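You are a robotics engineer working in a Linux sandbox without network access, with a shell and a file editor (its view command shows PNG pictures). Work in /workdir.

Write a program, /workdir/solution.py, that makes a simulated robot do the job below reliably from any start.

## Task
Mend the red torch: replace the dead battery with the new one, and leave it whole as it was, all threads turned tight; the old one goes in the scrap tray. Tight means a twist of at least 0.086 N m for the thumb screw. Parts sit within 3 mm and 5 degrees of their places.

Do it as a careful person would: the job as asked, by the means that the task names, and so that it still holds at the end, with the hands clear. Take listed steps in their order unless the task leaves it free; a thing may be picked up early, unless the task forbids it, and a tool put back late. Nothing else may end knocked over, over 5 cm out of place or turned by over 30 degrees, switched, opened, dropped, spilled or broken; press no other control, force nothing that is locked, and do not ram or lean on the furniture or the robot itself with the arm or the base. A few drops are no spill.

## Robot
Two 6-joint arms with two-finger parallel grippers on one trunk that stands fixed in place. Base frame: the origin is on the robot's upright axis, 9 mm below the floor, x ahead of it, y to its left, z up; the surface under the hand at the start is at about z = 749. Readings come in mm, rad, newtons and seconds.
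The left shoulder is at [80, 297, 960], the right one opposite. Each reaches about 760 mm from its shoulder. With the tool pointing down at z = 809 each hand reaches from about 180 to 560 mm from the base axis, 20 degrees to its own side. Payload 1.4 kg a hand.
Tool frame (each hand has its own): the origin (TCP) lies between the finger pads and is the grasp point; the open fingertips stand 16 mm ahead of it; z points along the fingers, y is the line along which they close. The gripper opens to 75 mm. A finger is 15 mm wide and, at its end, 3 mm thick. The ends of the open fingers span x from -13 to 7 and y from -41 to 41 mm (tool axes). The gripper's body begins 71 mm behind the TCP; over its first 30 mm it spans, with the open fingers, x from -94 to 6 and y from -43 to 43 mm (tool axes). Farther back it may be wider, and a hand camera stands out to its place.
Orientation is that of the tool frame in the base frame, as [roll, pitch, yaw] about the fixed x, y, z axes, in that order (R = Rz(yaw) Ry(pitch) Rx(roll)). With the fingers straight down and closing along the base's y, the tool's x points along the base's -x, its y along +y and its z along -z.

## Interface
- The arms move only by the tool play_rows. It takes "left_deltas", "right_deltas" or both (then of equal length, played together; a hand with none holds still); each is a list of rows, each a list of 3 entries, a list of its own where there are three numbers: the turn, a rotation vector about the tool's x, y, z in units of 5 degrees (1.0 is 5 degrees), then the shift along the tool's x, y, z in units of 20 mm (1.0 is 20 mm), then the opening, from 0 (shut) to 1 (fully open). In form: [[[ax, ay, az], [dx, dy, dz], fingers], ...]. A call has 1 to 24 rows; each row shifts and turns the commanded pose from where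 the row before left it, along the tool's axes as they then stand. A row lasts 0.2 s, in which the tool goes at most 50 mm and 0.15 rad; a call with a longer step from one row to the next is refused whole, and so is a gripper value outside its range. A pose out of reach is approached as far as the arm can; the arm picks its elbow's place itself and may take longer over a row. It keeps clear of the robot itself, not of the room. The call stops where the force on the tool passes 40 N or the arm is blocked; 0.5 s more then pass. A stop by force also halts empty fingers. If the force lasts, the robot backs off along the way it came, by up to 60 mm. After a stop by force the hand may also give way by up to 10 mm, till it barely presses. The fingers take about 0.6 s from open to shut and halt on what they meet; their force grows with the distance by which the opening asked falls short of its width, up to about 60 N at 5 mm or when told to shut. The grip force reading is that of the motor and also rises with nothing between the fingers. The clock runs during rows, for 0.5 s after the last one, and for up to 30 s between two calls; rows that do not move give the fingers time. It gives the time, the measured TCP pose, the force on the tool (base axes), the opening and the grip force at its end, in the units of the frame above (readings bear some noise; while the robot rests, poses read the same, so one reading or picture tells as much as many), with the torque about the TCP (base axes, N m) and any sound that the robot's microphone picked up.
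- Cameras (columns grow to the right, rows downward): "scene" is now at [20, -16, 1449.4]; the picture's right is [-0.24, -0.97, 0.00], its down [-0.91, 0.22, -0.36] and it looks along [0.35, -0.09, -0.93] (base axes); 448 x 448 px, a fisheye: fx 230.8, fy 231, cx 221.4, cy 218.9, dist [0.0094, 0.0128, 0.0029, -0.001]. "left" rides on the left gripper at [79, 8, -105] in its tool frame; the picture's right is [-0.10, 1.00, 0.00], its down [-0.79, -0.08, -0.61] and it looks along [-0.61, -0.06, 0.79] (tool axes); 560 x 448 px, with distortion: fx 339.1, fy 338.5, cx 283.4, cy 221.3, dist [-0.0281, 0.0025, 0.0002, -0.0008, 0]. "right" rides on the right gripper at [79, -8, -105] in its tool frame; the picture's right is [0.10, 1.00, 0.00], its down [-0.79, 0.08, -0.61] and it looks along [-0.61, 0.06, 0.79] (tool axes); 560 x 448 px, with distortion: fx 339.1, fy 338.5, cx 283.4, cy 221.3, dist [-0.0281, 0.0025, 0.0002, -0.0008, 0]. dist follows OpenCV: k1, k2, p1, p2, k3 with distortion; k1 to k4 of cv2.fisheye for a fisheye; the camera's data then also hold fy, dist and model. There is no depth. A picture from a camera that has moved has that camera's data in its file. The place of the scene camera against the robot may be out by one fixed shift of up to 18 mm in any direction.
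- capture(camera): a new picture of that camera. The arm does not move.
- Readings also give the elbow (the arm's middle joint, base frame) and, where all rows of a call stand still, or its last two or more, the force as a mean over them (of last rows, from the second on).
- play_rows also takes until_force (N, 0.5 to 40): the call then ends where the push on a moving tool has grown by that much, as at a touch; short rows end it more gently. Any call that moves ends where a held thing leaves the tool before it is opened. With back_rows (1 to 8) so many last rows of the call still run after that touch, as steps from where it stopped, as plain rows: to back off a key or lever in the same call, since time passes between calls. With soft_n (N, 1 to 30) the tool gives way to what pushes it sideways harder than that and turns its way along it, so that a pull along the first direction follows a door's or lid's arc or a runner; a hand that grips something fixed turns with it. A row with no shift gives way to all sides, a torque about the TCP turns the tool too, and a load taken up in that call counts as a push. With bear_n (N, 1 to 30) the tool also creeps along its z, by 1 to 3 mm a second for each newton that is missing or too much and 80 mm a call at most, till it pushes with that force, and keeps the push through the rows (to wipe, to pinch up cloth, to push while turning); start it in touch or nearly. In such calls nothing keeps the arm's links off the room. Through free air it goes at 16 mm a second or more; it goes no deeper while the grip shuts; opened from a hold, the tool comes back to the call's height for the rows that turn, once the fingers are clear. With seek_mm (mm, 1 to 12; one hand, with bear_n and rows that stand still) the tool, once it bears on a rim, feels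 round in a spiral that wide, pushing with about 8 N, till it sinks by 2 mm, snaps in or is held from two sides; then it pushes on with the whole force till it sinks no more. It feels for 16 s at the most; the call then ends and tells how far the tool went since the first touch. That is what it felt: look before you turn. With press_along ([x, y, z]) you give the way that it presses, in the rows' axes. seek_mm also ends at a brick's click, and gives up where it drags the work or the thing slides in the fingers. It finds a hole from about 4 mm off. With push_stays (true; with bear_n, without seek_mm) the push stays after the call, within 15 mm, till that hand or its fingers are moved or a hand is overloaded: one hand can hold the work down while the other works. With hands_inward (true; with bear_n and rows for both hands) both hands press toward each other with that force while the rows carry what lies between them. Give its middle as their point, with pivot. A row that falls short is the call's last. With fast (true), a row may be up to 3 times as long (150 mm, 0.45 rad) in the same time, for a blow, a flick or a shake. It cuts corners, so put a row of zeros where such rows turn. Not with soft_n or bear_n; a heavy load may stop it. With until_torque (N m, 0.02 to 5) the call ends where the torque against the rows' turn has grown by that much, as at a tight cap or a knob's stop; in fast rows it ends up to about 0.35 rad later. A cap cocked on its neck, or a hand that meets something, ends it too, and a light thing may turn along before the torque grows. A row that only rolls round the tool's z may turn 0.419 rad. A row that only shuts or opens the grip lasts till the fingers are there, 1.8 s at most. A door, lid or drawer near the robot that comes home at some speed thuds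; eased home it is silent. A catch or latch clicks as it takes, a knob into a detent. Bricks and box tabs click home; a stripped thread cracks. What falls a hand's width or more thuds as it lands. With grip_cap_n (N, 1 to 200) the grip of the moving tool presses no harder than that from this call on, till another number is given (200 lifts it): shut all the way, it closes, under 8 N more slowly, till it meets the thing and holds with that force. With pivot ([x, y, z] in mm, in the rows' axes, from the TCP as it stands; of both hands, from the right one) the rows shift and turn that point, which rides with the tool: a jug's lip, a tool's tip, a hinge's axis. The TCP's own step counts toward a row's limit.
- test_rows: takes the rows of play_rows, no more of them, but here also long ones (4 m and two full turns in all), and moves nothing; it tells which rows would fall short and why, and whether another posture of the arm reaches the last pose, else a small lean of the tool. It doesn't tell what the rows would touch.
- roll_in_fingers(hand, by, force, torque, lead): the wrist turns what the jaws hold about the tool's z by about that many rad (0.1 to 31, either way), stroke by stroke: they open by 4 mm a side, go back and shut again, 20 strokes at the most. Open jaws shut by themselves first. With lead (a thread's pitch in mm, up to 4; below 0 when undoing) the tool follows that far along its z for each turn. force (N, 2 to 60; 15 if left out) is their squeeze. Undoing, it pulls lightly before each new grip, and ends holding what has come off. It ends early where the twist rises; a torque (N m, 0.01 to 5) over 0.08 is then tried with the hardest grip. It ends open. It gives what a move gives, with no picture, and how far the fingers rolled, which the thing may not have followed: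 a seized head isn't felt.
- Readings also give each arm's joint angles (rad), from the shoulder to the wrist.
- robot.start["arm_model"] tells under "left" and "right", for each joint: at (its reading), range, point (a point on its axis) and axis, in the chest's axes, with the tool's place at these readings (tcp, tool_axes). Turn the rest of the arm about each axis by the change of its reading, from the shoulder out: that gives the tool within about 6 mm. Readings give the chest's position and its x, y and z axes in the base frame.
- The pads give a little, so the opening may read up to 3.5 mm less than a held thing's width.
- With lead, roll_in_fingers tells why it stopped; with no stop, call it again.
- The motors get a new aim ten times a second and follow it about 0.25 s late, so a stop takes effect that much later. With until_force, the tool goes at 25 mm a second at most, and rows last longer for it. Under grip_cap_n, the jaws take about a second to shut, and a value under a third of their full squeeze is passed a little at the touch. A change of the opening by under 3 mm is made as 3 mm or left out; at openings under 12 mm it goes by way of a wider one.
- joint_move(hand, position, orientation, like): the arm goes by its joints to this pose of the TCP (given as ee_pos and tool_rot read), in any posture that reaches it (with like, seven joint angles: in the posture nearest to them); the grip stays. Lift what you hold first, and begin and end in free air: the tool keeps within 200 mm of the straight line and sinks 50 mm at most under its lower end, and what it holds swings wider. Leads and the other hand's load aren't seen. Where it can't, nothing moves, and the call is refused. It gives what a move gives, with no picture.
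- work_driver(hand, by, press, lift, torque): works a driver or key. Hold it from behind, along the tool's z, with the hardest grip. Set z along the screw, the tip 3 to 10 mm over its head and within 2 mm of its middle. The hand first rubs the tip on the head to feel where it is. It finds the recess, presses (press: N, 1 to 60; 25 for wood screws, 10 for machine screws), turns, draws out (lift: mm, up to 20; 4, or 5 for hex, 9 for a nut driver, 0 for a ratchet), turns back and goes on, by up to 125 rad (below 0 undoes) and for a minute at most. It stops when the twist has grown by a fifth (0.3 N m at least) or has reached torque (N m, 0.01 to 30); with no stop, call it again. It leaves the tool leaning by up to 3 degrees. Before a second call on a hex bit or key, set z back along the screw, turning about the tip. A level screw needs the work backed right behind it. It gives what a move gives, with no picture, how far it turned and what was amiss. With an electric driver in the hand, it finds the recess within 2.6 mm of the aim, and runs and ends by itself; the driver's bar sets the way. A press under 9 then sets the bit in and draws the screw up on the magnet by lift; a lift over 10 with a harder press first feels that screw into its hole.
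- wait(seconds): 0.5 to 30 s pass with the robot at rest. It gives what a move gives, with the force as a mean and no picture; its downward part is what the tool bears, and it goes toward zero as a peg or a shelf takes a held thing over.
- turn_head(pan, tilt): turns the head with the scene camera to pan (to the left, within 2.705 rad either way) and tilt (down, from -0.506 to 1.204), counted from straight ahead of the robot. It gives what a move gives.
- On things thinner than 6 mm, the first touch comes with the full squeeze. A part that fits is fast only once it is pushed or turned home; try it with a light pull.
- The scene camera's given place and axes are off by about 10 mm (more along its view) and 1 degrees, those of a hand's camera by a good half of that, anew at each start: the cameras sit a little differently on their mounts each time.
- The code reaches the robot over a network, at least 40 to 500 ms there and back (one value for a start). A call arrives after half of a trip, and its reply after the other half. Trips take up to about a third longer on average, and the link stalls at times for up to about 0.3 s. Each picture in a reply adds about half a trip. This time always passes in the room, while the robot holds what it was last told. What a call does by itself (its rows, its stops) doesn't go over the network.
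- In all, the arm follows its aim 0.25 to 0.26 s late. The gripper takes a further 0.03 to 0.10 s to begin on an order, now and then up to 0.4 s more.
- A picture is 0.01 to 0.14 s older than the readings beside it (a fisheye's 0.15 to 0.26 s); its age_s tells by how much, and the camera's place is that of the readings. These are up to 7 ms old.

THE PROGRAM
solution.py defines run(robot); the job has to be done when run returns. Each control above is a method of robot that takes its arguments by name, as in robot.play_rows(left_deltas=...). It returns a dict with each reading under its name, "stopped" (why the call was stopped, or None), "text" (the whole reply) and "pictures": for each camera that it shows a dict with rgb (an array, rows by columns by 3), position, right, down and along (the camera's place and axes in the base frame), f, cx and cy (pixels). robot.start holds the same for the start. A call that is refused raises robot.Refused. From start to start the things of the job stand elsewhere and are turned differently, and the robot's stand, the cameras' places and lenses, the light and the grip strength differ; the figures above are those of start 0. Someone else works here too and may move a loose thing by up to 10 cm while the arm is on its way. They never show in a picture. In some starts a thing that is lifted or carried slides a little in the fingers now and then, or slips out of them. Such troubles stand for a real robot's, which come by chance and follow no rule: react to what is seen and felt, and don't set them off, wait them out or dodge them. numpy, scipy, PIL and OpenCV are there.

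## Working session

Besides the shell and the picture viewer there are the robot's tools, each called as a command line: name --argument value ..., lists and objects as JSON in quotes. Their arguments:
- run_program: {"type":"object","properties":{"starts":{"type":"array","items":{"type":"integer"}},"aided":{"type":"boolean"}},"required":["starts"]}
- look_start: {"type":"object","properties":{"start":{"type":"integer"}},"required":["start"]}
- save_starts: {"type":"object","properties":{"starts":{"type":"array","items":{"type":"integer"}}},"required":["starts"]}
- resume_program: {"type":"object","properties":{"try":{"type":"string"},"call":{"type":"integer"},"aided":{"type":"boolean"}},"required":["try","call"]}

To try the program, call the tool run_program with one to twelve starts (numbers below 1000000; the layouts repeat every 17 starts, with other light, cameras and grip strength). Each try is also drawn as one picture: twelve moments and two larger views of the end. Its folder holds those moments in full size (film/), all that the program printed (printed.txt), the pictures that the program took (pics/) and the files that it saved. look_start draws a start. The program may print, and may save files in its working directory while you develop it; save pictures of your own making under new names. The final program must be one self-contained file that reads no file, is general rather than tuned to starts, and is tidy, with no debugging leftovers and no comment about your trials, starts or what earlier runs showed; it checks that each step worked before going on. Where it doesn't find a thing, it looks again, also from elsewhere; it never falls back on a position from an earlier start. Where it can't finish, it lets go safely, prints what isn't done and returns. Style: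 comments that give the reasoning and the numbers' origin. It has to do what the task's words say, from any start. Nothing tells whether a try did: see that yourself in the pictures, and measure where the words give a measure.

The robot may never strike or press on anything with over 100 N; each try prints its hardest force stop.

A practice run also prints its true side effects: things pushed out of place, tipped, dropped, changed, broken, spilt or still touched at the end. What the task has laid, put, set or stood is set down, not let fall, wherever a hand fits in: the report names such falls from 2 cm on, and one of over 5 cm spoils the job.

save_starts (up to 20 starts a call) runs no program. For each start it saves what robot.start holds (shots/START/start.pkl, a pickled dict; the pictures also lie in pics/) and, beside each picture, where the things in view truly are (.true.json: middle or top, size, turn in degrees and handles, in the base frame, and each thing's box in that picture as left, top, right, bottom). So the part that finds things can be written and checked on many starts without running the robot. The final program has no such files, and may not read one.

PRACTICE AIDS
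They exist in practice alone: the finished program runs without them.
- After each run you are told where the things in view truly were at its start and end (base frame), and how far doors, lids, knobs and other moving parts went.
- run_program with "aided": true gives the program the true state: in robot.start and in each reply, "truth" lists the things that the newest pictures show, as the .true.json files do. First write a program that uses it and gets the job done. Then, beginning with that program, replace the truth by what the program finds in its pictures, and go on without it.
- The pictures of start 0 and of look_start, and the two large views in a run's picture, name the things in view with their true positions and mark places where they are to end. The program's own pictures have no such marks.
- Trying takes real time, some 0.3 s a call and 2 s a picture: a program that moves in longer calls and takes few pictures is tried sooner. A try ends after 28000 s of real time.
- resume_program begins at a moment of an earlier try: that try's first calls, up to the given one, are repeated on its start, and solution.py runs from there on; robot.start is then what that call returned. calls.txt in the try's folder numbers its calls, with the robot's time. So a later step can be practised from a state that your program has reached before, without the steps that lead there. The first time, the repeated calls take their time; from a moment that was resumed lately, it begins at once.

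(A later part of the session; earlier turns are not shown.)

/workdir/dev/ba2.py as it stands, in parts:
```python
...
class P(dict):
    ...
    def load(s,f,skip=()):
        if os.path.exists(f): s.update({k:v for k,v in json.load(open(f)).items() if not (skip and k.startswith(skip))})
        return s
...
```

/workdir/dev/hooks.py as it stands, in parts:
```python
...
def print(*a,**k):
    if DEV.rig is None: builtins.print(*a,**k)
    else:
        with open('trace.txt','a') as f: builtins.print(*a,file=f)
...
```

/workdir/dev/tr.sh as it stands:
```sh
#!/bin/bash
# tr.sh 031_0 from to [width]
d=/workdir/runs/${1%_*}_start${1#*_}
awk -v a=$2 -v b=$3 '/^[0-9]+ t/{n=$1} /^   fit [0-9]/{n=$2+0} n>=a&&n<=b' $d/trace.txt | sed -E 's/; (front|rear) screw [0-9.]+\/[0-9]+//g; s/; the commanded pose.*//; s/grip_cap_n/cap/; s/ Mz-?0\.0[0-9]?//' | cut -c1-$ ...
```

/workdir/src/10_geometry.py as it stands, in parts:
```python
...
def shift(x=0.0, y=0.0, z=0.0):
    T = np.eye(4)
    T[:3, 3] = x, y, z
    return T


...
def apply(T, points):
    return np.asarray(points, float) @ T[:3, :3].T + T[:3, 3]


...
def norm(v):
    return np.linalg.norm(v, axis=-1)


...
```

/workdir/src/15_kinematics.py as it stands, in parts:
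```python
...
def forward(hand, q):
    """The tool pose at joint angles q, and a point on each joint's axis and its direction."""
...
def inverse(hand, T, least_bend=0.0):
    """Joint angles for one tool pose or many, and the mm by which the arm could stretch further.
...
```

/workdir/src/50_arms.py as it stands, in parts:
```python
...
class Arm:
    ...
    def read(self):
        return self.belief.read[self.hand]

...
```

run_program --starts '[0,1,3,5,6,7,9,10]' --aided true

```text
start 0: the program ran to its end; ended at 344 s after 210 calls; force stops 0; side effects: none; picture: runs/054_start0/film.png
truly, at the start (base frame, mm): new battery middle [600.0, -52.0, 764.0], turned -117.0 degrees; case cover middle [442.0, 164.0, 809.0], turned -51.0 degrees; grip clip middle [456.0, 222.0, 793.0], turned -51.0 degrees; thumb screw middle [366.0, 234.0, 808.0], turned -51.0 degrees; scrap tray top [459.0, -76.0, 753.0], turned -51.0 degrees; torch body middle [442.0, 164.0, 786.0], turned -51.0 degrees; scrap tray middle [459.0, -76.0, 762.0], turned -51.0 degrees; leaflet middle [694.0, 335.0, 882.0], turned -57.0 degrees; brown mailer right lid wing middle [196.0, 575.0, 751.0], turned to 0.0 degrees (shut 90.0, open 0.0)
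truly, at the end (base frame, mm): new battery middle [600.0, -52.0, 764.0], turned -117.0 degrees; side lamp middle [315.0, 314.0, 754.0], turned -50.0 degrees; case cover middle [314.0, 84.0, 769.0], turned -51.0 degrees; battery keeper middle [382.0, 214.0, 808.0], turned -51.0 degrees; grip clip middle [329.0, 142.0, 760.0], turned -51.0 degrees; thumb screw middle [355.0, 395.0, 776.0], turned -84.0 degrees; thumb screw middle [387.0, 356.0, 776.0], turned -109.0 degrees; dead battery middle [410.0, 180.0, 787.0], turned -50.0 degrees; scrap tray top [459.0, -76.0, 753.0], turned -51.0 degrees; torch body middle [442.0, 164.0, 786.0], turned -51.0 degrees; scrap tray middle [459.0, -76.0, 762.0], turned -51.0 degrees; leaflet middle [694.0, 335.0, 882.0], turned -57.0 degrees; brown mailer right lid wing middle [196.0, 575.0, 751.0], turned to 0.0 degrees (shut 90.0, open 0.0)
truly, parts that move: brown mailer right lid wing turns from 90 (shut) to 0 (open) degrees: 0 at the start, 0 to 0 on the way, 0 at the end; brown mailer lid turns from 90 (shut) to 0 (open) degrees: -0 at the start, -0 to -0 on the way, -0 at the end; brown mailer back wall turns from 90 (shut) to 0 (open) degrees: -0 at the start, -0 to -0 on the way, -0 at the end; brown mailer front wall turns from 90 (shut) to 0 (open) degrees: 0 at the start, 0 to 0 on the way, 0 at the end; brown mailer left lid wing turns from 90 (shut) to 0 (open) degrees: 0 at the start, 0 to 0 on the way, 0 at the end; brown mailer left back ear turns from 90 (shut) to 0 (open) degrees: 0 at the start, 0 to 0 on the way, 0 at the end; brown mailer right inner wall turns from 90 (shut) to 0 (open) degrees: -0 at the start, -0 to -0 on the way, -0 at the end; brown mailer right back ear turns from 90 (shut) to 0 (open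) degrees: 0 at the start, 0 to 0 on the way, 0 at the end
FAILED Trouble("the jaws didn't get hold of the keeper")

start 1: the program ran to its end; ended at 656 s after 411 calls; force stops 0; side effects: none; picture: runs/054_start1/film.png
truly, at the start (base frame, mm): new battery middle [636.0, 26.0, 747.0], turned -160.0 degrees; case cover middle [467.0, 171.0, 791.0], turned -47.0 degrees; grip clip middle [477.0, 230.0, 775.0], turned -47.0 degrees; thumb screw middle [387.0, 235.0, 790.0], turned -47.0 degrees; thumb screw middle [484.0, 132.0, 790.0], turned -47.0 degrees; scrap tray top [500.0, -67.0, 736.0], turned -47.0 degrees; torch body middle [467.0, 171.0, 769.0], turned -47.0 degrees; scrap tray middle [500.0, -67.0, 744.0], turned -47.0 degrees; leaflet middle [627.0, 430.0, 864.0], turned -44.0 degrees
truly, at the end (base frame, mm): case cover middle [468.0, 172.0, 791.0], turned -47.0 degrees; grip clip middle [480.0, 228.0, 777.0], turned -47.0 degrees; dead battery middle [495.0, -64.0, 751.0], turned -47.0 degrees; scrap tray top [500.0, -67.0, 736.0], turned -47.0 degrees; torch body middle [468.0, 171.0, 769.0], turned -47.0 degrees; leaflet middle [627.0, 430.0, 864.0], turned -44.0 degrees; scrap tray middle [500.0, -67.0, 744.0], turned -47.0 degrees; brown mailer right back ear middle [139.0, 503.0, 733.0], turned to 0.0 degrees (shut 90.0, open 0.0)
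truly, parts that move: brown mailer lid turns from 90 (shut) to 0 (open) degrees: -0 at the start, -0 to -0 on the way, -0 at the end; brown mailer back wall turns from 90 (shut) to 0 (open) degrees: -0 at the start, -0 to -0 on the way, -0 at the end; brown mailer tuck flap turns from 90 (shut) to 0 (open) degrees: -0 at the start, -0 to -0 on the way, -0 at the end; brown mailer front wall turns from 90 (shut) to 0 (open) degrees: 0 at the start, 0 to 0 on the way, 0 at the end; brown mailer left lid wing turns from 90 (shut) to 0 (open) degrees: 0 at the start, 0 to 0 on the way, 0 at the end; brown mailer right inner wall turns from 90 (shut) to 0 (open) degrees: -0 at the start, -0 to -0 on the way, -0 at the end; brown mailer right lid wing turns from 90 (shut) to 0 (open) degrees: 0 at the start, 0 to 0 on the way, 0 at the end; brown mailer right back ear turns from 90 (shut) to 0 (open) degrees: 0 at the start, 0 to 0 on the way, 0 at the end
FAILED Trouble("the clip doesn't snap on")

start 3: the program ran to its end; ended at 344 s after 230 calls; force stops 0; side effects: wt dead is still touched; picture: runs/054_start3/film.png
truly, at the start (base frame, mm): new battery middle [609.0, 179.0, 761.0], turned -48.0 degrees; case cover middle [464.0, 163.0, 806.0], turned -42.0 degrees; grip clip middle [469.0, 223.0, 789.0], turned -42.0 degrees; thumb screw middle [378.0, 220.0, 805.0], turned -42.0 degrees; scrap tray top [517.0, -71.0, 750.0], turned -42.0 degrees; torch body middle [464.0, 163.0, 783.0], turned -42.0 degrees; scrap tray middle [517.0, -71.0, 759.0], turned -42.0 degrees; brown mailer right lid wing middle [158.0, 532.0, 748.0], turned to 0.0 degrees (shut 90.0, open 0.0); brown mailer back wall middle [33.0, 535.0, 748.0],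 turned to -0.0 degrees (shut 90.0, open 0.0); brown mailer middle [-23.0, 473.0, 748.0], turned -42.0 degrees; brown mailer lid middle [87.0, 596.0, 748.0], turned to -0.0 degrees (shut 90.0, open 0.0)
truly, at the end (base frame, mm): new battery middle [609.0, 179.0, 761.0], turned -48.0 degrees; side lamp middle [312.0, 292.0, 751.0], turned -42.0 degrees; case cover middle [333.0, 81.0, 766.0], turned -42.0 degrees; battery keeper middle [259.0, 234.0, 751.0], turned -42.0 degrees; grip clip middle [341.0, 138.0, 757.0], turned -42.0 degrees; thumb screw middle [345.0, 379.0, 773.0], turned -74.0 degrees; dead battery middle [429.0, 174.0, 784.0], turned -42.0 degrees; scrap tray top [517.0, -71.0, 750.0], turned -42.0 degrees; torch body middle [463.0, 163.0, 783.0], turned -42.0 degrees; scrap tray middle [517.0, -71.0, 759.0], turned -42.0 degrees; leaflet middle [713.0, 353.0, 879.0], turned -41.0 degrees; brown mailer right inner wall middle [114.0, 350.0, 748.0], turned to -0.0 degrees (shut 90.0, open 0.0); brown mailer right back ear middle [108.0, 465.0, 748.0], turned to 0.0 degrees (shut 90.0, open 0.0); brown mailer right lid wing middle [158.0, 532.0, 748.0], turned to 0.0 degrees (shut 90.0, open 0.0)
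truly, parts that move: brown mailer right lid wing turns from 90 (shut) to 0 (open) degrees: 0 at the start, 0 to 0 on the way, 0 at the end; brown mailer back wall turns from 90 (shut) to 0 (open) degrees: -0 at the start, -0 to -0 on the way, -0 at the end; brown mailer lid turns from 90 (shut) to 0 (open) degrees: -0 at the start, -0 to -0 on the way, -0 at the end; brown mailer tuck flap turns from 90 (shut) to 0 (open) degrees: -0 at the start, -0 to -0 on the way, -0 at the end; brown mailer left lid wing turns from 90 (shut) to 0 (open) degrees: 0 at the start, 0 to 0 on the way, 0 at the end; brown mailer right inner wall turns from 90 (shut) to 0 (open) degrees: -0 at the start, -0 to -0 on the way, -0 at the end; brown mailer right wall top turns from 90 (shut) to 0 (open) degrees: -0 at the start, -0 to -0 on the way, -0 at the end; brown mailer right outer wall turns from 90 (shut) to 0 (open) degrees: -0 at the start, -0 to -0 on the way, -0 at the end
FAILED Trouble('the right arm is out of reach')

start 5: the program ran to its end; ended at 382 s after 269 calls; force stops 0; side effects: none; picture: runs/054_start5/film.png
truly, at the start (base frame, mm): new battery middle [649.0, 103.0, 751.0], turned 139.0 degrees; case cover middle [395.0, 186.0, 796.0], turned -40.0 degrees; grip clip middle [398.0, 245.0, 779.0], turned -40.0 degrees; thumb screw middle [308.0, 239.0, 795.0], turned -40.0 degrees; thumb screw middle [417.0, 149.0, 795.0], turned -40.0 degrees; scrap tray top [533.0, 21.0, 740.0], turned 24.0 degrees; torch body middle [395.0, 186.0, 773.0], turned -40.0 degrees; leaflet middle [510.0, 438.0, 869.0], turned -51.0 degrees; scrap tray middle [533.0, 21.0, 749.0], turned 24.0 degrees; brown mailer right lid wing middle [75.0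, 542.0, 738.0], turned to 0.0 degrees (shut 90.0, open 0.0)
truly, at the end (base frame, mm): new battery middle [645.0, 96.0, 751.0], turned 152.0 degrees; side lamp middle [255.0, 298.0, 741.0], turned 50.0 degrees; case cover middle [331.0, 45.0, 756.0], turned -39.0 degrees; battery keeper middle [238.0, 182.0, 741.0], turned -69.0 degrees; grip clip middle [334.0, 104.0, 747.0], turned -39.0 degrees; thumb screw middle [304.0, 365.0, 763.0], turned -63.0 degrees; dead battery middle [524.0, 25.0, 755.0], turned 24.0 degrees; scrap tray top [533.0, 21.0, 740.0], turned 24.0 degrees; scrap tray middle [533.0, 21.0, 749.0], turned 24.0 degrees; torch body middle [397.0, 185.0, 773.0], turned -39.0 degrees; leaflet middle [510.0, 438.0, 869.0], turned -51.0 degrees
truly, parts that move: brown mailer right lid wing turns from 90 (shut) to 0 (open) degrees: 0 at the start, 0 to 0 on the way, 0 at the end; brown mailer tuck flap turns from 90 (shut) to 0 (open) degrees: -0 at the start, -0 to -0 on the way, -0 at the end; brown mailer lid turns from 90 (shut) to 0 (open) degrees: -0 at the start, -0 to -0 on the way, -0 at the end; brown mailer back wall turns from 90 (shut) to 0 (open) degrees: -0 at the start, -0 to -0 on the way, -0 at the end; brown mailer left lid wing turns from 90 (shut) to 0 (open) degrees: 0 at the start, 0 to 0 on the way, 0 at the end; brown mailer front wall turns from 90 (shut) to 0 (open) degrees: 0 at the start, 0 to 0 on the way, 0 at the end; brown mailer right back ear turns from 90 (shut) to 0 (open) degrees: 0 at the start, 0 to 0 on the way, 0 at the end
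FAILED Trouble('the left arm stopped in row 3 (left hand): the held thing left the tool; the commanded pose is now the measured one')

start 6: the program ran to its end; ended at 553 s after 325 calls; force stops 0; side effects: wt battery is still touched; picture: runs/054_start6/film.png
truly, at the start (base frame, mm): new battery middle [681.0, 5.0, 752.0], turned -63.0 degrees; case cover middle [473.0, 34.0, 797.0], turned -47.0 degrees; grip clip middle [483.0, 92.0, 781.0], turned -47.0 degrees; thumb screw middle [393.0, 99.0, 796.0], turned -47.0 degrees; thumb screw middle [489.0, -6.0, 796.0], turned -47.0 degrees; scrap tray top [502.0, -205.0, 741.0], turned -47.0 degrees; torch body middle [473.0, 34.0, 774.0], turned -47.0 degrees; scrap tray middle [502.0, -205.0, 750.0], turned -47.0 degrees; brown mailer right lid wing middle [205.0, 431.0, 739.0], turned to 0.0 degrees (shut 90.0, open 0.0)
truly, at the end (base frame, mm): new battery middle [444.0, -75.0, 853.0], turned 3.0 degrees; side lamp middle [349.0, 191.0, 742.0], turned -47.0 degrees; case cover middle [257.0, 64.0, 757.0], turned 103.0 degrees; battery keeper middle [296.0, 250.0, 743.0], turned -48.0 degrees; grip clip middle [218.0, 20.0, 748.0], turned 103.0 degrees; dead battery middle [499.0, -208.0, 757.0], turned -48.0 degrees; scrap tray top [502.0, -205.0, 741.0], turned -47.0 degrees; torch body middle [473.0, 34.0, 774.0], turned -48.0 degrees; scrap tray middle [502.0, -205.0, 750.0], turned -47.0 degrees; leaflet middle [668.0, 291.0, 870.0], turned -51.0 degrees
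truly, parts that move: brown mailer right lid wing turns from 90 (shut) to 0 (open) degrees: 0 at the start, 0 to 0 on the way, 0 at the end; brown mailer lid turns from 90 (shut) to 0 (open) degrees: -0 at the start, -0 to -0 on the way, -0 at the end; brown mailer tuck flap turns from 90 (shut) to 0 (open) degrees: -0 at the start, -0 to -0 on the way, -0 at the end; brown mailer left lid wing turns from 90 (shut) to 0 (open) degrees: 0 at the start, 0 to 0 on the way, 0 at the end; brown mailer front wall turns from 90 (shut) to 0 (open) degrees: 0 at the start, 0 to 0 on the way, 0 at the end; brown mailer right inner wall turns from 90 (shut) to 0 (open) degrees: -0 at the start, -0 to -0 on the way, -0 at the end; brown mailer right wall top turns from 90 (shut) to 0 (open) degrees: -0 at the start, -0 to -0 on the way, -0 at the end; brown mailer right outer wall turns from 90 (shut) to 0 (open) degrees: -0 at the start, -0 to -0 on the way, -0 at the end
FAILED Trouble('the left arm is out of reach')

start 7: the program ran to its end; ended at 331 s after 206 calls; force stops 0; side effects: none; picture: runs/054_start7/film.png
truly, at the start (base frame, mm): new battery middle [569.0, -100.0, 759.0], turned -81.0 degrees; case cover middle [427.0, 72.0, 803.0], turned -45.0 degrees; grip clip middle [436.0, 131.0, 787.0], turned -45.0 degrees; thumb screw middle [345.0, 134.0, 802.0], turned -45.0 degrees; thumb screw middle [445.0, 33.0, 802.0], turned -45.0 degrees; scrap tray top [465.0, -166.0, 748.0], turned -45.0 degrees; scrap tray middle [465.0, -166.0, 756.0], turned -45.0 degrees; torch body middle [427.0, 72.0, 781.0], turned -45.0 degrees; brown mailer tuck flap middle [134.0, 582.0, 745.0], turned to -0.0 degrees (shut 90.0, open 0.0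); leaflet middle [260.0, 726.0, 876.0], turned -45.0 degrees; brown mailer lid middle [79.0, 527.0, 745.0], turned to -0.0 degrees (shut 90.0, open 0.0); brown mailer back wall middle [21.0, 470.0, 745.0], turned to -0.0 degrees (shut 90.0, open 0.0); brown mailer left lid wing middle [12.0, 595.0, 745.0], turned to 0.0 degrees (shut 90.0, open 0.0); brown mailer middle [-38.0, 412.0, 745.0], turned -45.0 degrees; brown mailer left back ear middle [-52.0, 542.0, 745.0], turned to 0.0 degrees (shut 90.0, open 0.0); leaflet middle [616.0, 268.0, 876.0], turned -57.0 degrees
truly, at the end (base frame, mm): new battery middle [569.0, -100.0, 759.0], turned -81.0 degrees; side lamp middle [283.0, 211.0, 748.0], turned -45.0 degrees; case cover middle [307.0, -16.0, 763.0], turned -45.0 degrees; battery keeper middle [363.0, 117.0, 802.0], turned -45.0 degrees; grip clip middle [317.0, 42.0, 755.0], turned -45.0 degrees; dead battery middle [394.0, 85.0, 782.0], turned -46.0 degrees; scrap tray top [465.0, -166.0, 748.0], turned -45.0 degrees; torch body middle [427.0, 72.0, 781.0], turned -45.0 degrees; scrap tray middle [465.0, -166.0, 756.0], turned -45.0 degrees; leaflet middle [616.0, 268.0, 876.0], turned -57.0 degrees
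truly, parts that move: brown mailer tuck flap turns from 90 (shut) to 0 (open) degrees: -0 at the start, -0 to -0 on the way, -0 at the end; brown mailer lid turns from 90 (shut) to 0 (open) degrees: -0 at the start, -0 to -0 on the way, -0 at the end; brown mailer back wall turns from 90 (shut) to 0 (open) degrees: -0 at the start, -0 to -0 on the way, -0 at the end; brown mailer left lid wing turns from 90 (shut) to 0 (open) degrees: 0 at the start, 0 to 0 on the way, 0 at the end; brown mailer left back ear turns from 90 (shut) to 0 (open) degrees: 0 at the start, 0 to 0 on the way, 0 at the end; brown mailer right lid wing turns from 90 (shut) to 0 (open) degrees: 0 at the start, 0 to 0 on the way, 0 at the end; brown mailer right inner wall turns from 90 (shut) to 0 (open) degrees: -0 at the start, -0 to -0 on the way, -0 at the end; brown mailer right back ear turns from 90 (shut) to 0 (open) degrees: 0 at the start, 0 to 0 on the way, 0 at the end
FAILED Trouble("the jaws didn't get hold of the keeper")

start 9: the program ran to its end; ended at 345 s after 226 calls; force stops 0; side effects: none; picture: runs/054_start9/film.png
truly, at the start (base frame, mm): new battery middle [558.0, -87.0, 746.0], turned 80.0 degrees; case cover middle [398.0, 102.0, 791.0], turned -51.0 degrees; grip clip middle [412.0, 160.0, 774.0], turned -51.0 degrees; thumb screw middle [323.0, 172.0, 790.0], turned -51.0 degrees; thumb screw middle [412.0, 62.0, 790.0], turned -51.0 degrees; scrap tray top [414.0, -138.0, 735.0], turned -51.0 degrees; torch body middle [398.0, 102.0, 768.0], turned -51.0 degrees; scrap tray middle [414.0, -138.0, 744.0], turned -51.0 degrees; leaflet middle [606.0, 300.0, 864.0], turned -37.0 degrees
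truly, at the end (base frame, mm): new battery middle [558.0, -87.0, 746.0], turned 80.0 degrees; side lamp middle [270.0, 254.0, 736.0], turned -50.0 degrees; case cover middle [297.0, 20.0, 751.0], turned -51.0 degrees; battery keeper middle [338.0, 153.0, 790.0], turned -51.0 degrees; grip clip middle [313.0, 77.0, 742.0], turned -51.0 degrees; thumb screw middle [312.0, 335.0, 758.0], turned -77.0 degrees; thumb screw middle [343.0, 295.0, 758.0], turned -114.0 degrees; dead battery middle [366.0, 118.0, 769.0], turned -51.0 degrees; scrap tray top [414.0, -138.0, 735.0], turned -51.0 degrees; torch body middle [398.0, 102.0, 768.0], turned -51.0 degrees; scrap tray middle [414.0, -138.0, 744.0], turned -51.0 degrees; leaflet middle [606.0, 300.0, 864.0], turned -37.0 degrees; brown mailer right lid wing middle [154.0, 514.0, 733.0], turned to 0.0 degrees (shut 90.0, open 0.0)
truly, parts that move: brown mailer tuck flap turns from 90 (shut) to 0 (open) degrees: -0 at the start, -0 to -0 on the way, -0 at the end; brown mailer lid turns from 90 (shut) to 0 (open) degrees: -0 at the start, -0 to -0 on the way, -0 at the end; brown mailer back wall turns from 90 (shut) to 0 (open) degrees: -0 at the start, -0 to -0 on the way, -0 at the end; brown mailer right lid wing turns from 90 (shut) to 0 (open) degrees: 0 at the start, 0 to 0 on the way, 0 at the end; brown mailer right inner wall turns from 90 (shut) to 0 (open) degrees: -0 at the start, -0 to -0 on the way, -0 at the end; brown mailer right back ear turns from 90 (shut) to 0 (open) degrees: 0 at the start, 0 to 0 on the way, 0 at the end; brown mailer left lid wing turns from 90 (shut) to 0 (open) degrees: 0 at the start, 0 to 0 on the way, 0 at the end; brown mailer left back ear turns from 90 (shut) to 0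 (open) degrees: 0 at the start, 0 to 0 on the way, 0 at the end
FAILED Trouble("the jaws didn't get hold of the keeper")

start 10: the program ran to its end; ended at 371 s after 204 calls; force stops 0; side effects: wt cover is still touched; picture: runs/054_start10/film.png
truly, at the start (base frame, mm): new battery middle [633.0, -301.0, 755.0], turned -145.0 degrees; case cover middle [451.0, -87.0, 800.0], turned -84.0 degrees; grip clip middle [495.0, -46.0, 784.0], turned -84.0 degrees; thumb screw middle [426.0, 13.0, 799.0], turned -84.0 degrees; scrap tray top [333.0, -297.0, 744.0], turned -84.0 degrees; scrap tray middle [333.0, -297.0, 753.0], turned -84.0 degrees; brown mailer right outer wall middle [311.0, 355.0, 742.0], turned to -0.0 degrees (shut 90.0, open 0.0); brown mailer middle [299.0, 469.0, 742.0], turned -84.0 degrees; brown mailer right wall top middle [314.0, 320.0, 742.0], turned to -0.0 degrees (shut 90.0, open 0.0); brown mailer right front ear middle [228.0, 359.0, 742.0], turned to -0.0 degrees (shut 90.0, open 0.0); brown mailer right back ear middle [391.0, 376.0, 742.0], turned to 0.0 degrees (shut 90.0, open 0.0); brown mailer front wall middle [217.0, 460.0, 742.0], turned to 0.0 degrees (shut 90.0, open 0.0); brown mailer right inner wall middle [318.0, 286.0, 742.0], turned to -0.0 degrees (shut 90.0, open 0.0); brown mailer back wall middle [382.0, 478.0, 742.0], turned to -0.0 degrees (shut 90.0, open 0.0); brown mailer right lid wing middle [472.0, 392.0, 742.0], turned to 0.0 degrees (shut 90.0, open 0.0); brown mailer lid middle [462.0, 486.0, 742.0], turned to -0.0 degrees (shut 90.0, open 0.0)
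truly, at the end (base frame, mm): new battery middle [633.0, -301.0, 755.0], turned -145.0 degrees; side lamp middle [436.0, -88.0, 798.0], turned -84.0 degrees; case cover middle [358.0, 50.0, 835.0], turned -84.0 degrees; battery keeper middle [428.0, -11.0, 799.0], turned -84.0 degrees; grip clip middle [402.0, 90.0, 819.0], turned -84.0 degrees; thumb screw middle [506.0, 153.0, 767.0], turned 36.0 degrees; thumb screw middle [513.0, 105.0, 767.0], turned -122.0 degrees; dead battery middle [433.0, -56.0, 778.0], turned -84.0 degrees; torch body middle [450.0, -87.0, 777.0], turned -84.0 degrees; brown mailer right inner wall middle [318.0, 286.0, 742.0], turned to -0.0 degrees (shut 90.0, open 0.0); brown mailer right wall top middle [314.0, 320.0, 742.0], turned to -0.0 degrees (shut 90.0, open 0.0); brown mailer right outer wall middle [311.0, 355.0, 742.0], turned to -0.0 degrees (shut 90.0, open 0.0); brown mailer right back ear middle [391.0, 376.0, 742.0], turned to 0.0 degrees (shut 90.0, open 0.0); brown mailer right front ear middle [228.0, 359.0, 742.0], turned to -0.0 degrees (shut 90.0, open 0.0); brown mailer right lid wing middle [472.0, 392.0, 742.0], turned to 0.0 degrees (shut 90.0, open 0.0); brown mailer middle [299.0, 469.0, 742.0], turned -84.0 degrees
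truly, parts that move: brown mailer right outer wall turns from 90 (shut) to 0 (open) degrees: -0 at the start, -0 to -0 on the way, -0 at the end; brown mailer right wall top turns from 90 (shut) to 0 (open) degrees: -0 at the start, -0 to -0 on the way, -0 at the end; brown mailer right front ear turns from 90 (shut) to 0 (open) degrees: -0 at the start, -0 to -0 on the way, -0 at the end; brown mailer right back ear turns from 90 (shut) to 0 (open) degrees: 0 at the start, 0 to 0 on the way, 0 at the end; brown mailer front wall turns from 90 (shut) to 0 (open) degrees: 0 at the start, 0 to 0 on the way, 0 at the end; brown mailer right inner wall turns from 90 (shut) to 0 (open) degrees: -0 at the start, -0 to -0 on the way, -0 at the end; brown mailer back wall turns from 90 (shut) to 0 (open) degrees: -0 at the start, -0 to -0 on the way, -0 at the end; brown mailer right lid wing turns from 90 (shut) to 0 (open) degrees: 0 at the start, 0 to 0 on the way, 0 at the end
FAILED Trouble('the right arm is out of reach')
```

```bash
cd /workdir; for s in 0 7 9; do grep -E "^[0-9]+ t" runs/054_start$s/trace.txt | tail -4 | cut -c1-120; done; echo; for s in 3 6 10; do grep -E "^[0-9]+ t|> plan|> hold" runs/054_start$s/trace.txt | tail -3 | cut -c1-150; python3 - <<E
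import pickle,re
c,k,o=pickle.load(open('runs/054_start$s/log.pkl','rb'))[-1]
print([l[:330] for l in o['text'].split('\n') if 'reach' in l], o['right_joint angles'],o['left_joint angles'])
E
done; echo; dev/tr.sh 054_1 399 411 130 | grep -v "fit"; echo;  dev/tr.sh 054_5 266 269 150 | grep -E "^[0-9]"
```

```text
207 t339 L2  tip[-72.7 0.2 55.2] r[0.1 0.1 -0.5] push[-0.1 0.1 0.2] Mz-0.01 o54.2 g0 
208 t341 L5  tip[-74.5 -0.5 49.4] r[0.1 -0.3 -0.8] push[0.1 -0.0 -6.0] Mz0.01 o43.6 g30 
209 t342 L2 grip_cap_n=60 tip[-74.2 -0.5 49.6] r[-0.0 -0.2 -0.7] push[0.0 -0.1 -6.1] Mz0.01 o43.2 g58 
210 t344 L2  tip[-77.4 -2.5 39.6] r[-0.3 -0.9 -1.4] push[0.4 -0.4 -0.4] Mz0.03 o54.2 g0 
203 t327 L1  tip[-73.3 0.9 55.9] r[0.2 0.1 -0.4] push[-0.0 0.0 -0.1] Mz0.04 o54.2 g0 
204 t329 L5  tip[-73.8 0.9 49.6] r[-0.4 -0.5 -0.1] push[0.1 -0.2 -6.3] Mz-0.03 o43.6 g28 
205 t330 L2 grip_cap_n=60 tip[-73.8 0.9 49.6] r[-0.4 -0.5 -0.2] push[0.1 -0.2 -6.3] Mz-0.03 o43.4 g55 
206 t331 L2  tip[-76.2 0.4 41.6] r[-0.3 -1.0 -0.2] push[0.1 -0.1 -2.2] Mz0.04 o54.4 g0 
223 t341 L2  tip[-72.8 -0.6 55.1] r[0.1 0.1 -0.4] push[-0.1 -0.0 0.3] Mz-0.06 o54.4 g0 
224 t343 L5  tip[-74.5 -0.1 49.9] r[0.1 -0.3 -0.5] push[0.1 -0.0 -6.1] Mz0.0 o43.5 g31 
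225 t344 L2 grip_cap_n=60 tip[-74.6 0.0 49.9] r[0.2 -0.3 -0.6] push[0.1 -0.0 -6.1] Mz0.0 o43.5 g50 
226 t345 L2  tip[-72.9 1.0 45.5] r[-0.2 0.2 -0.4] push[-0.2 -0.2 -3.2] Mz0.0 o54.4 g0 

229 t341 L2 grip_cap_n=50 tip[-31.1 -0.6 42.3] r[-0.2 24.2 -0.1] push[-0.1 0.2 -0.1] Mz-0.02 o43.5 g50 
   > hold 15 -96.2 -17.4 62.3 -120.5 21.6 -12.0
230 t344 R16  tip[-0.7 -98.0 153.3] r[141.5 11.2 -44.5] push[9.5 18.8 2.0] Mz-0.09 o0.0 g36 
['right hand out of reach, approached as far as the arm can: row 12 (row 12: the arm would meet the other arm; short by 21.0 mm and 0.087 rad)'] [1.091, 0.499, 0.0, 1.691, 0.284, 2.066, -0.768] [0.298, 0.454, 0.0, 2.019, 0.284, 1.41, -0.386]
323 t548 L2 grip_cap_n=50 tip[167.1 145.5 15.0] r[-4.1 56.3 -0.2] push[-0.5 -0.1 0.4] Mz-0.01 o43.9 g46 
324 t550 L4  tip[168.7 145.7 69.6] r[-4.3 56.9 0.2] push[-0.3 -0.1 -0.4] Mz-0.02 o43.9 g46 
325 t553 L16  tip[64.6 -73.3 114.2] r[49.1 45.1 1.7] push[12.5 14.5 -9.0] Mz-0.03 o43.7 g46 
['left hand out of reach, approached as far as the arm can: row 12 (row 12: the arm would meet the other arm; short by 22.0 mm and 0.07 rad)'] [0.225, -0.075, 0.0, 1.887, 1.075, 1.609, 0.054] [0.909, 0.766, 0.0, 1.332, 0.531, 2.185, 0.791]
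200 t364 R2 grip_cap_n=30 tip[-0.4 0.3 46.5] r[-180.0 -0.2 0.3] push[-0.1 0.1 -0.6] Mz-0.02 o55.8 g30 
201 t368 R12  tip[0.5 -1.0 89.9] r[-179.9 -0.2 0.5] push[-0.1 -0.1 0.2] Mz0.0 o55.8 g30 {'heard': 'pop'}
204 t371 R8  tip[-144.9 -77.2 82.9] r[-179.8 -0.3 -0.2] push[-1.8 0.0 -9.1] Mz0.03 o55.8 g30 
['right hand out of reach, approached as far as the arm can: row 6 (row 6: the arm would meet the other arm; short by 14.0 mm and 0.0 rad)'] [0.93, 0.958, 0.0, 0.977, 1.248, 1.564, -0.744] [0.194, -0.051, 0.0, 1.876, 1.084, 1.576, -0.026]

400 t637 L2  tip[-34.9 63.0 65.5] r[0.3 -0.3 -0.1] push[0.2 0.2 -0.5] o6.8 g0 
401 t640 L8  tip[-35.3 60.2 53.7] r[-0.2 -0.0 -0.5] push[-0.1 0.4 -6.4] o6.8 g0 
402 t641 L4  tip[-35.0 60.1 52.9] r[-0.0 0.1 -0.5] push[-0.2 0.4 -10.1] o6.8 g0 
403 t643 L4  tip[-35.9 61.3 51.8] r[0.2 0.3 -0.5] push[-0.3 0.1 -13.5] o6.8 g0 
404 t644 L4  tip[-34.8 59.8 51.3] r[0.0 0.0 -0.6] push[-0.2 0.2 -17.6] o6.8 g0 
405 t646 L4  tip[-35.0 59.6 50.8] r[-0.1 0.1 -0.9] push[-0.2 0.3 -22.4] o6.8 g0 
406 t648 L4  tip[-35.2 59.1 49.9] r[0.0 0.4 -1.1] push[-0.3 0.1 -26.9] o6.8 g1 
407 t650 L8  tip[-35.4 61.5 58.8] r[0.0 -0.3 -0.1] push[0.1 -0.2 1.4] o6.8 g0 
408 t652 L2  tip[-34.3 62.6 91.3] r[0.1 0.0 -0.1] push[-0.0 0.0 0.5] o49.9 g0 
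409 t654 R6  tip[-38.3 -5.8 76.2] r[10.6 -0.4 57.9] push[1.6 -3.3 1.8] o0.0 g41 
410 t656 R4  tip[-28.4 -64.6 145.3] r[10.7 -0.4 58.0] push[0.6 -1.2 0.6] o0.0 g40 
   > off seat clip True 2.8 -0.4 3.3 0.9 -2.7 0.3
   > clip False False
Traceback (most recent call last):
  File "solution.py", line 2066, in run
    main(rig,rig.belief,rig.left,rig.right)
    ~~~~^^^^^^^^^^^^^^^^^^^^^^^^^^^^^^^^^^^
  File "solution.py", line 2070, in main
    def main(rig,b,L,R): work(rig,STEPS);dev_true('')
                         ~~~~^^^^^^^^^^^
  File "solution.py", line 1984, in work
    step(rig, *arguments)
    ~~~~^^^^^^^^^^^^^^^^^
<run_path>.Trouble: the clip doesn't snap on

== SNAP 411 end (657 s)

266 t378 L1  tip[253.5 110.2 17.1] r[-1.0 36.4 -0.1] push[-0.8 0.1 0.5] o74.6 g0 
267 t378 L1  tip[252.3 112.5 16.5] r[-0.6 36.0 0.4] push[-0.4 -0.4 0.6] o74.6 g0 
268 t380 L2 cap=50 tip[253.2 112.0 19.6] r[-0.8 36.1 0.4] push[0.4 -0.1 -0.4] o43.6 g54 
269 t382 L3  tip[264.4 115.6 88.4] r[-1.9 39.1 1.9] push[2.0 0.3 -4.3] o0.0 g42 {'stopped': 'stopped in row 3 (left hand): the held thing left the too
```

```bash
cd /workdir; grep "plan new" runs/054_start5/trace.txt | tail -1; grep -h "plan new" runs/049_start8/trace.txt | tail -1; cat runs/054_start5/printed.txt; ls runs/054_start5 | grep -v fit_; cat > /tmp/t.py <<'E'
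exec(open('/workdir/dev/lib.py').read())
def chain(h,T):
    q=inverse(h,T)[0];_,p,_=forward(h,q)
    P=[p[1],p[2],p[3],p[4],apply(T,[-44,0,-80]),apply(T,[0,0,0])]
    return [np.linspace(a,b,12) for a,b in zip(P,P[1:])]+[apply(T,[[80,0,-115]])]
def rd(o,h):
    T=shift(*o[h+'_ee_pos']);T[:3,:3]=Rotation.from_euler('xyz',o[h+'_tool_rot']).as_matrix();return T
N='up fore link wrist fing cam'.split();best=np.full((6,6),999.)
for d in sorted(glob.glob('/workdir/runs/04[5-9]*')+glob.glob('/workdir/runs/05*')):
    try: L=pickle.load(open(d+'/log.pkl','rb'))
    except Exception: continue
    for c,k,o in L:
        if c!='play_rows': continue
        A,B=chain('left',rd(o,'left')),chain('right',rd(o,'right'))
        D=np.array([[norm(a[:,None]-b[None]).min() for b in B] for a in A])
        if 'other arm' in o['text']: print(d[-12:],[(N[i//6],N[i%6],round(D.flat[i])) for i in np.argsort(D.ravel())[:5]])
        else: best=np.minimum(best,np.minimum(D,D.T))
print(best.round())
E
python3 /tmp/t.py
```

```text
   > plan new battery ('left', (180, 36, 0), (0, 0), 14, '220 -170 150') ('right', (0, 0, 0), '', 22, '240 -170 -30') ('left', (0, 24, 0), '', 15, '-32 -0 0')
   > plan new battery ('left', (0, 0, 0), (0, 0), 32, '-34 0 0')
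FAILED Trouble('the left arm stopped in row 3 (left hand): the held thing left the tool; the commanded pose is now the measured one')
calls.txt
film
film.png
log.pkl
pics
printed.txt
snaps.pkl
solution.py
trace.txt
/054_start10 [('fing', 'link', 153), ('wrist', 'link', 153), ('wrist', 'fore', 153), ('fing', 'fore', 154), ('fing', 'wrist', 160)]
s/054_start3 [('wrist', 'fing', 108), ('fing', 'fing', 109), ('link', 'fing', 122), ('link', 'wrist', 127), ('wrist', 'wrist', 130)]
s/054_start6 [('wrist', 'fing', 162), ('link', 'fing', 162), ('link', 'wrist', 167), ('wrist', 'wrist', 167), ('cam', 'fing', 185)]
[[318. 181. 152. 152. 186. 214.]
 [181. 204. 184. 146. 144. 190.]
 [152. 184. 184. 146. 123. 144.]
 [152. 146. 146. 111.  74.  79.]
 [186. 144. 123.  74.  50.  63.]
 [214. 190. 144.  79.  63. 161.]]
```

```bash
cd /workdir; sed -n '174,297p' src/30_pictures.py
```

```text
class Match:
    """The poses of some shapes that suit a picture best. They are searched in whitened
    coordinates z: 'root' @ z tells how far each shape lies from its expected pose."""

    MODEL_ERROR = np.eye(6) * 0.15 ** 2  # no number of edge points tells a pose better (mm, degrees)

    def __init__(self, picture, shapes, expected, root, others, z=None):
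        self.picture, self.shapes, self.expected, self.others = picture, shapes, expected, others
        self.roots = np.split(root, len(shapes))
        self.z, self.share = np.zeros(len(root)) if z is None else z, 0.0
        self.found = self.edges(4.0)
        self.count = sum(map(len, self.found))
        if self.count < 8:
            return
        if z is None:
            self.z = self.coarse_search(self.edges(max(2.0, self.count / 50)))
        for reach, widths in ((7, (5, 3, 2, 1.5)), (4, (1.5, 1, 1))):
            self.found = [e.search(reach) for e in self.edges(4.0 if self.count > 150 else 2.5)]
            for width in widths:
                self.refine(width)
        self.share = float(np.average([e.agreement(T) for e, T in zip(self.found, self.poses)],
                                      weights=[e.weight.sum() + 1e-9 for e in self.found]))

    @property
    def poses(self):
        return [T @ from_vector(L @ self.z) for T, L in zip(self.expected, self.roots)]

    def edges(self, spacing):
        own = list(zip(self.shapes, self.poses))
        return [Edges(self.picture, shape, T, own + self.others, spacing) for shape, T in own]

    def coarse_search(self, found):
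        """Tries poses drawn from the prior, then ever closer round the best of them."""
        parts = [(e, T, L) for e, T, L in zip(found, self.expected, self.roots) if len(e)]
        blur = max((np.percentile(norm(e.search(1).residuals(T, 1)[2] @ L), 80) for e, T, L in parts), default=0)
        if blur < 2:
            return self.z
        random, best, step = np.random.default_rng(0), self.z[None], 1.2
        total = sum(e.weight.sum() for e in found)
        draws = int(np.clip(30 * blur ** 2, 400, 4000))
        while step * blur > 0.8:
            tries = np.vstack([best, best[np.arange(draws) % len(best)] + step * random.normal(size=(draws, len(self.z)))])
            score = -0.003 * norm(tries) ** 2
            for e, T, L in parts:
                moves = np.tile(np.eye(4), (len(tries), 1, 1))
                moves[:, :3, 3] = tries @ L[:3].T
                moves[:, :3, :3] = Rotation.from_rotvec(tries @ L[3:].T * DEG).as_matrix()
                score = score + e.match(T @ moves) * e.weight.sum() / total
            best, step, draws = tries[np.argsort(-score)[:12]], step * 0.55, 500
        return best[0]

    def refine(self, width):
        """One Gauss-Newton step."""
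        self.information, pull = np.eye(len(self.z)), self.z.copy()
        for e, T, L in zip(self.found, self.poses, self.roots):
            miss, trust, slope = e.residuals(T, width)
            weighted = slope.T * trust * e.weight
            soften = np.linalg.inv(np.eye(6) + weighted @ slope @ self.MODEL_ERROR)
            self.information += L.T @ soften @ weighted @ slope @ L
            pull += L.T @ soften @ weighted @ miss
        self.z = self.z - np.linalg.solve(self.information, pull)

    def filling(self):
        """The share of the first shape's visible face that has its colour."""
        shape, T, picture = self.shapes[0], self.poses[0], self.picture
        corners = np.clip(picture.project(apply(T, shape.points)), 0, picture.size - 1)
        pixels = np.stack(np.meshgrid(*np.linspace(corners.min(0), corners.max(0), 24).T), -1).reshape(-1, 2).astype(int)
        rays = picture.rays(pixels)
        distance, colour, _ = cast([(shape, T)], rays)
        seen = distance < cast(self.others, rays)[0]
        return float(picture.fits[colour, pixels[:, 1], pixels[:, 0]][seen].sum() / (seen.sum() + 1))


def edge_field(rgb):
    """How strong an edge runs through each pixel, as the two parts of its doubled direction."""
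    light = np.log(np.float32(rgb) + 10)
    gx, gy = (cv2.Sobel(light, -1, *order) / 8 for order in ((1, 0), (0, 1)))
    xx, yy, xy = (gx * gx).sum(-1), (gy * gy).sum(-1), (gx * gy).sum(-1)
    return [cv2.GaussianBlur(part / (xx + yy + 0.07 ** 2), (0, 0), 0.8) for part in (xx - yy, 2 * xy)]


def likely_places(picture, view, shape, region, others, count):
    """Searches a plane for a shape that lies on it. The picture is warped to a top view and
    compared with the shape's top view at every turn. 'view' is the plane's frame in the camera's."""
    (x0, x1), (y0, y1) = region
    radius = norm(shape.points[:, :2]).max()
    step = np.clip(radius / 16, 2, 4)
    u = step * np.arange(-int(radius / step) - 5, int(radius / step) + 6)
    grid = np.stack(np.meshgrid(u, u, [-1e4]), -1).reshape(-1, 3)
    distance, colour, _ = (a.reshape(len(u), len(u), -1)[..., 0] for a in shape.cast(1e4 * UP, unit(grid)))
    inside = np.isfinite(distance)
    around = cv2.dilate(np.uint8(inside), np.ones((9, 9))) - inside
    main = np.bincount(colour[inside]).argmax()

    height = 1e4 - np.median(distance[inside & (cv2.dilate(around, np.ones((3, 3))) > 0)])
    ground = np.stack(np.meshgrid(np.arange(x0, x1, step), np.arange(y0, y1, step), [height]), -1)[:, :, 0]
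    X = apply(view, ground)
    pixels = picture.project(X)
    seen = picture.shows(pixels) & (X[..., 2] > 20)
    seen[seen] = cast(others, unit(X[seen]))[0] > norm(X[seen]) + 40
    top = picture.sample(pixels)
    fits = np.where(seen, Picture.colour_fits(top), np.float32(0.3))
    field = [part * cv2.erode(np.uint8(seen), np.ones((3, 3))) for part in edge_field(top)]

    def turned(mask, yaw):
        return cv2.warpAffine(np.float32(mask), cv2.getRotationMatrix2D((len(u) // 2,) * 2, -yaw, 1), mask.shape)

    def compared(image, kernel):
        return cv2.filter2D(image, -1, kernel, borderType=cv2.BORDER_CONSTANT)

    yaws = np.linspace(0, 360, 4 * int(radius / step / 1.5 + 1), endpoint=False)
    scores = np.zeros((len(yaws),) + seen.shape, np.float32)
    for score, yaw in zip(scores, yaws):
        for c in np.unique(colour[inside]):
            score += compared(fits[c], turned((colour == c) / inside.sum() - (c == main) * around / around.sum() / 2, yaw))
        outline = edge_field(100 * turned(inside, yaw)[..., None].repeat(3, -1) + 50)
        score += sum(map(compared, field, outline)) / np.hypot(*outline).sum()
    places = []
    for _ in range(count):
        k, row, column = np.unravel_index(scores.argmax(), scores.shape)
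        places.append(shift(*ground[row, column, :2]) @ turn("z", yaws[k]))
        similar = np.abs(wrap(yaws - yaws[k])) < 35
        scores[similar] -= 9 * (norm(ground - ground[row, column]) < radius / 2)
    return places
```

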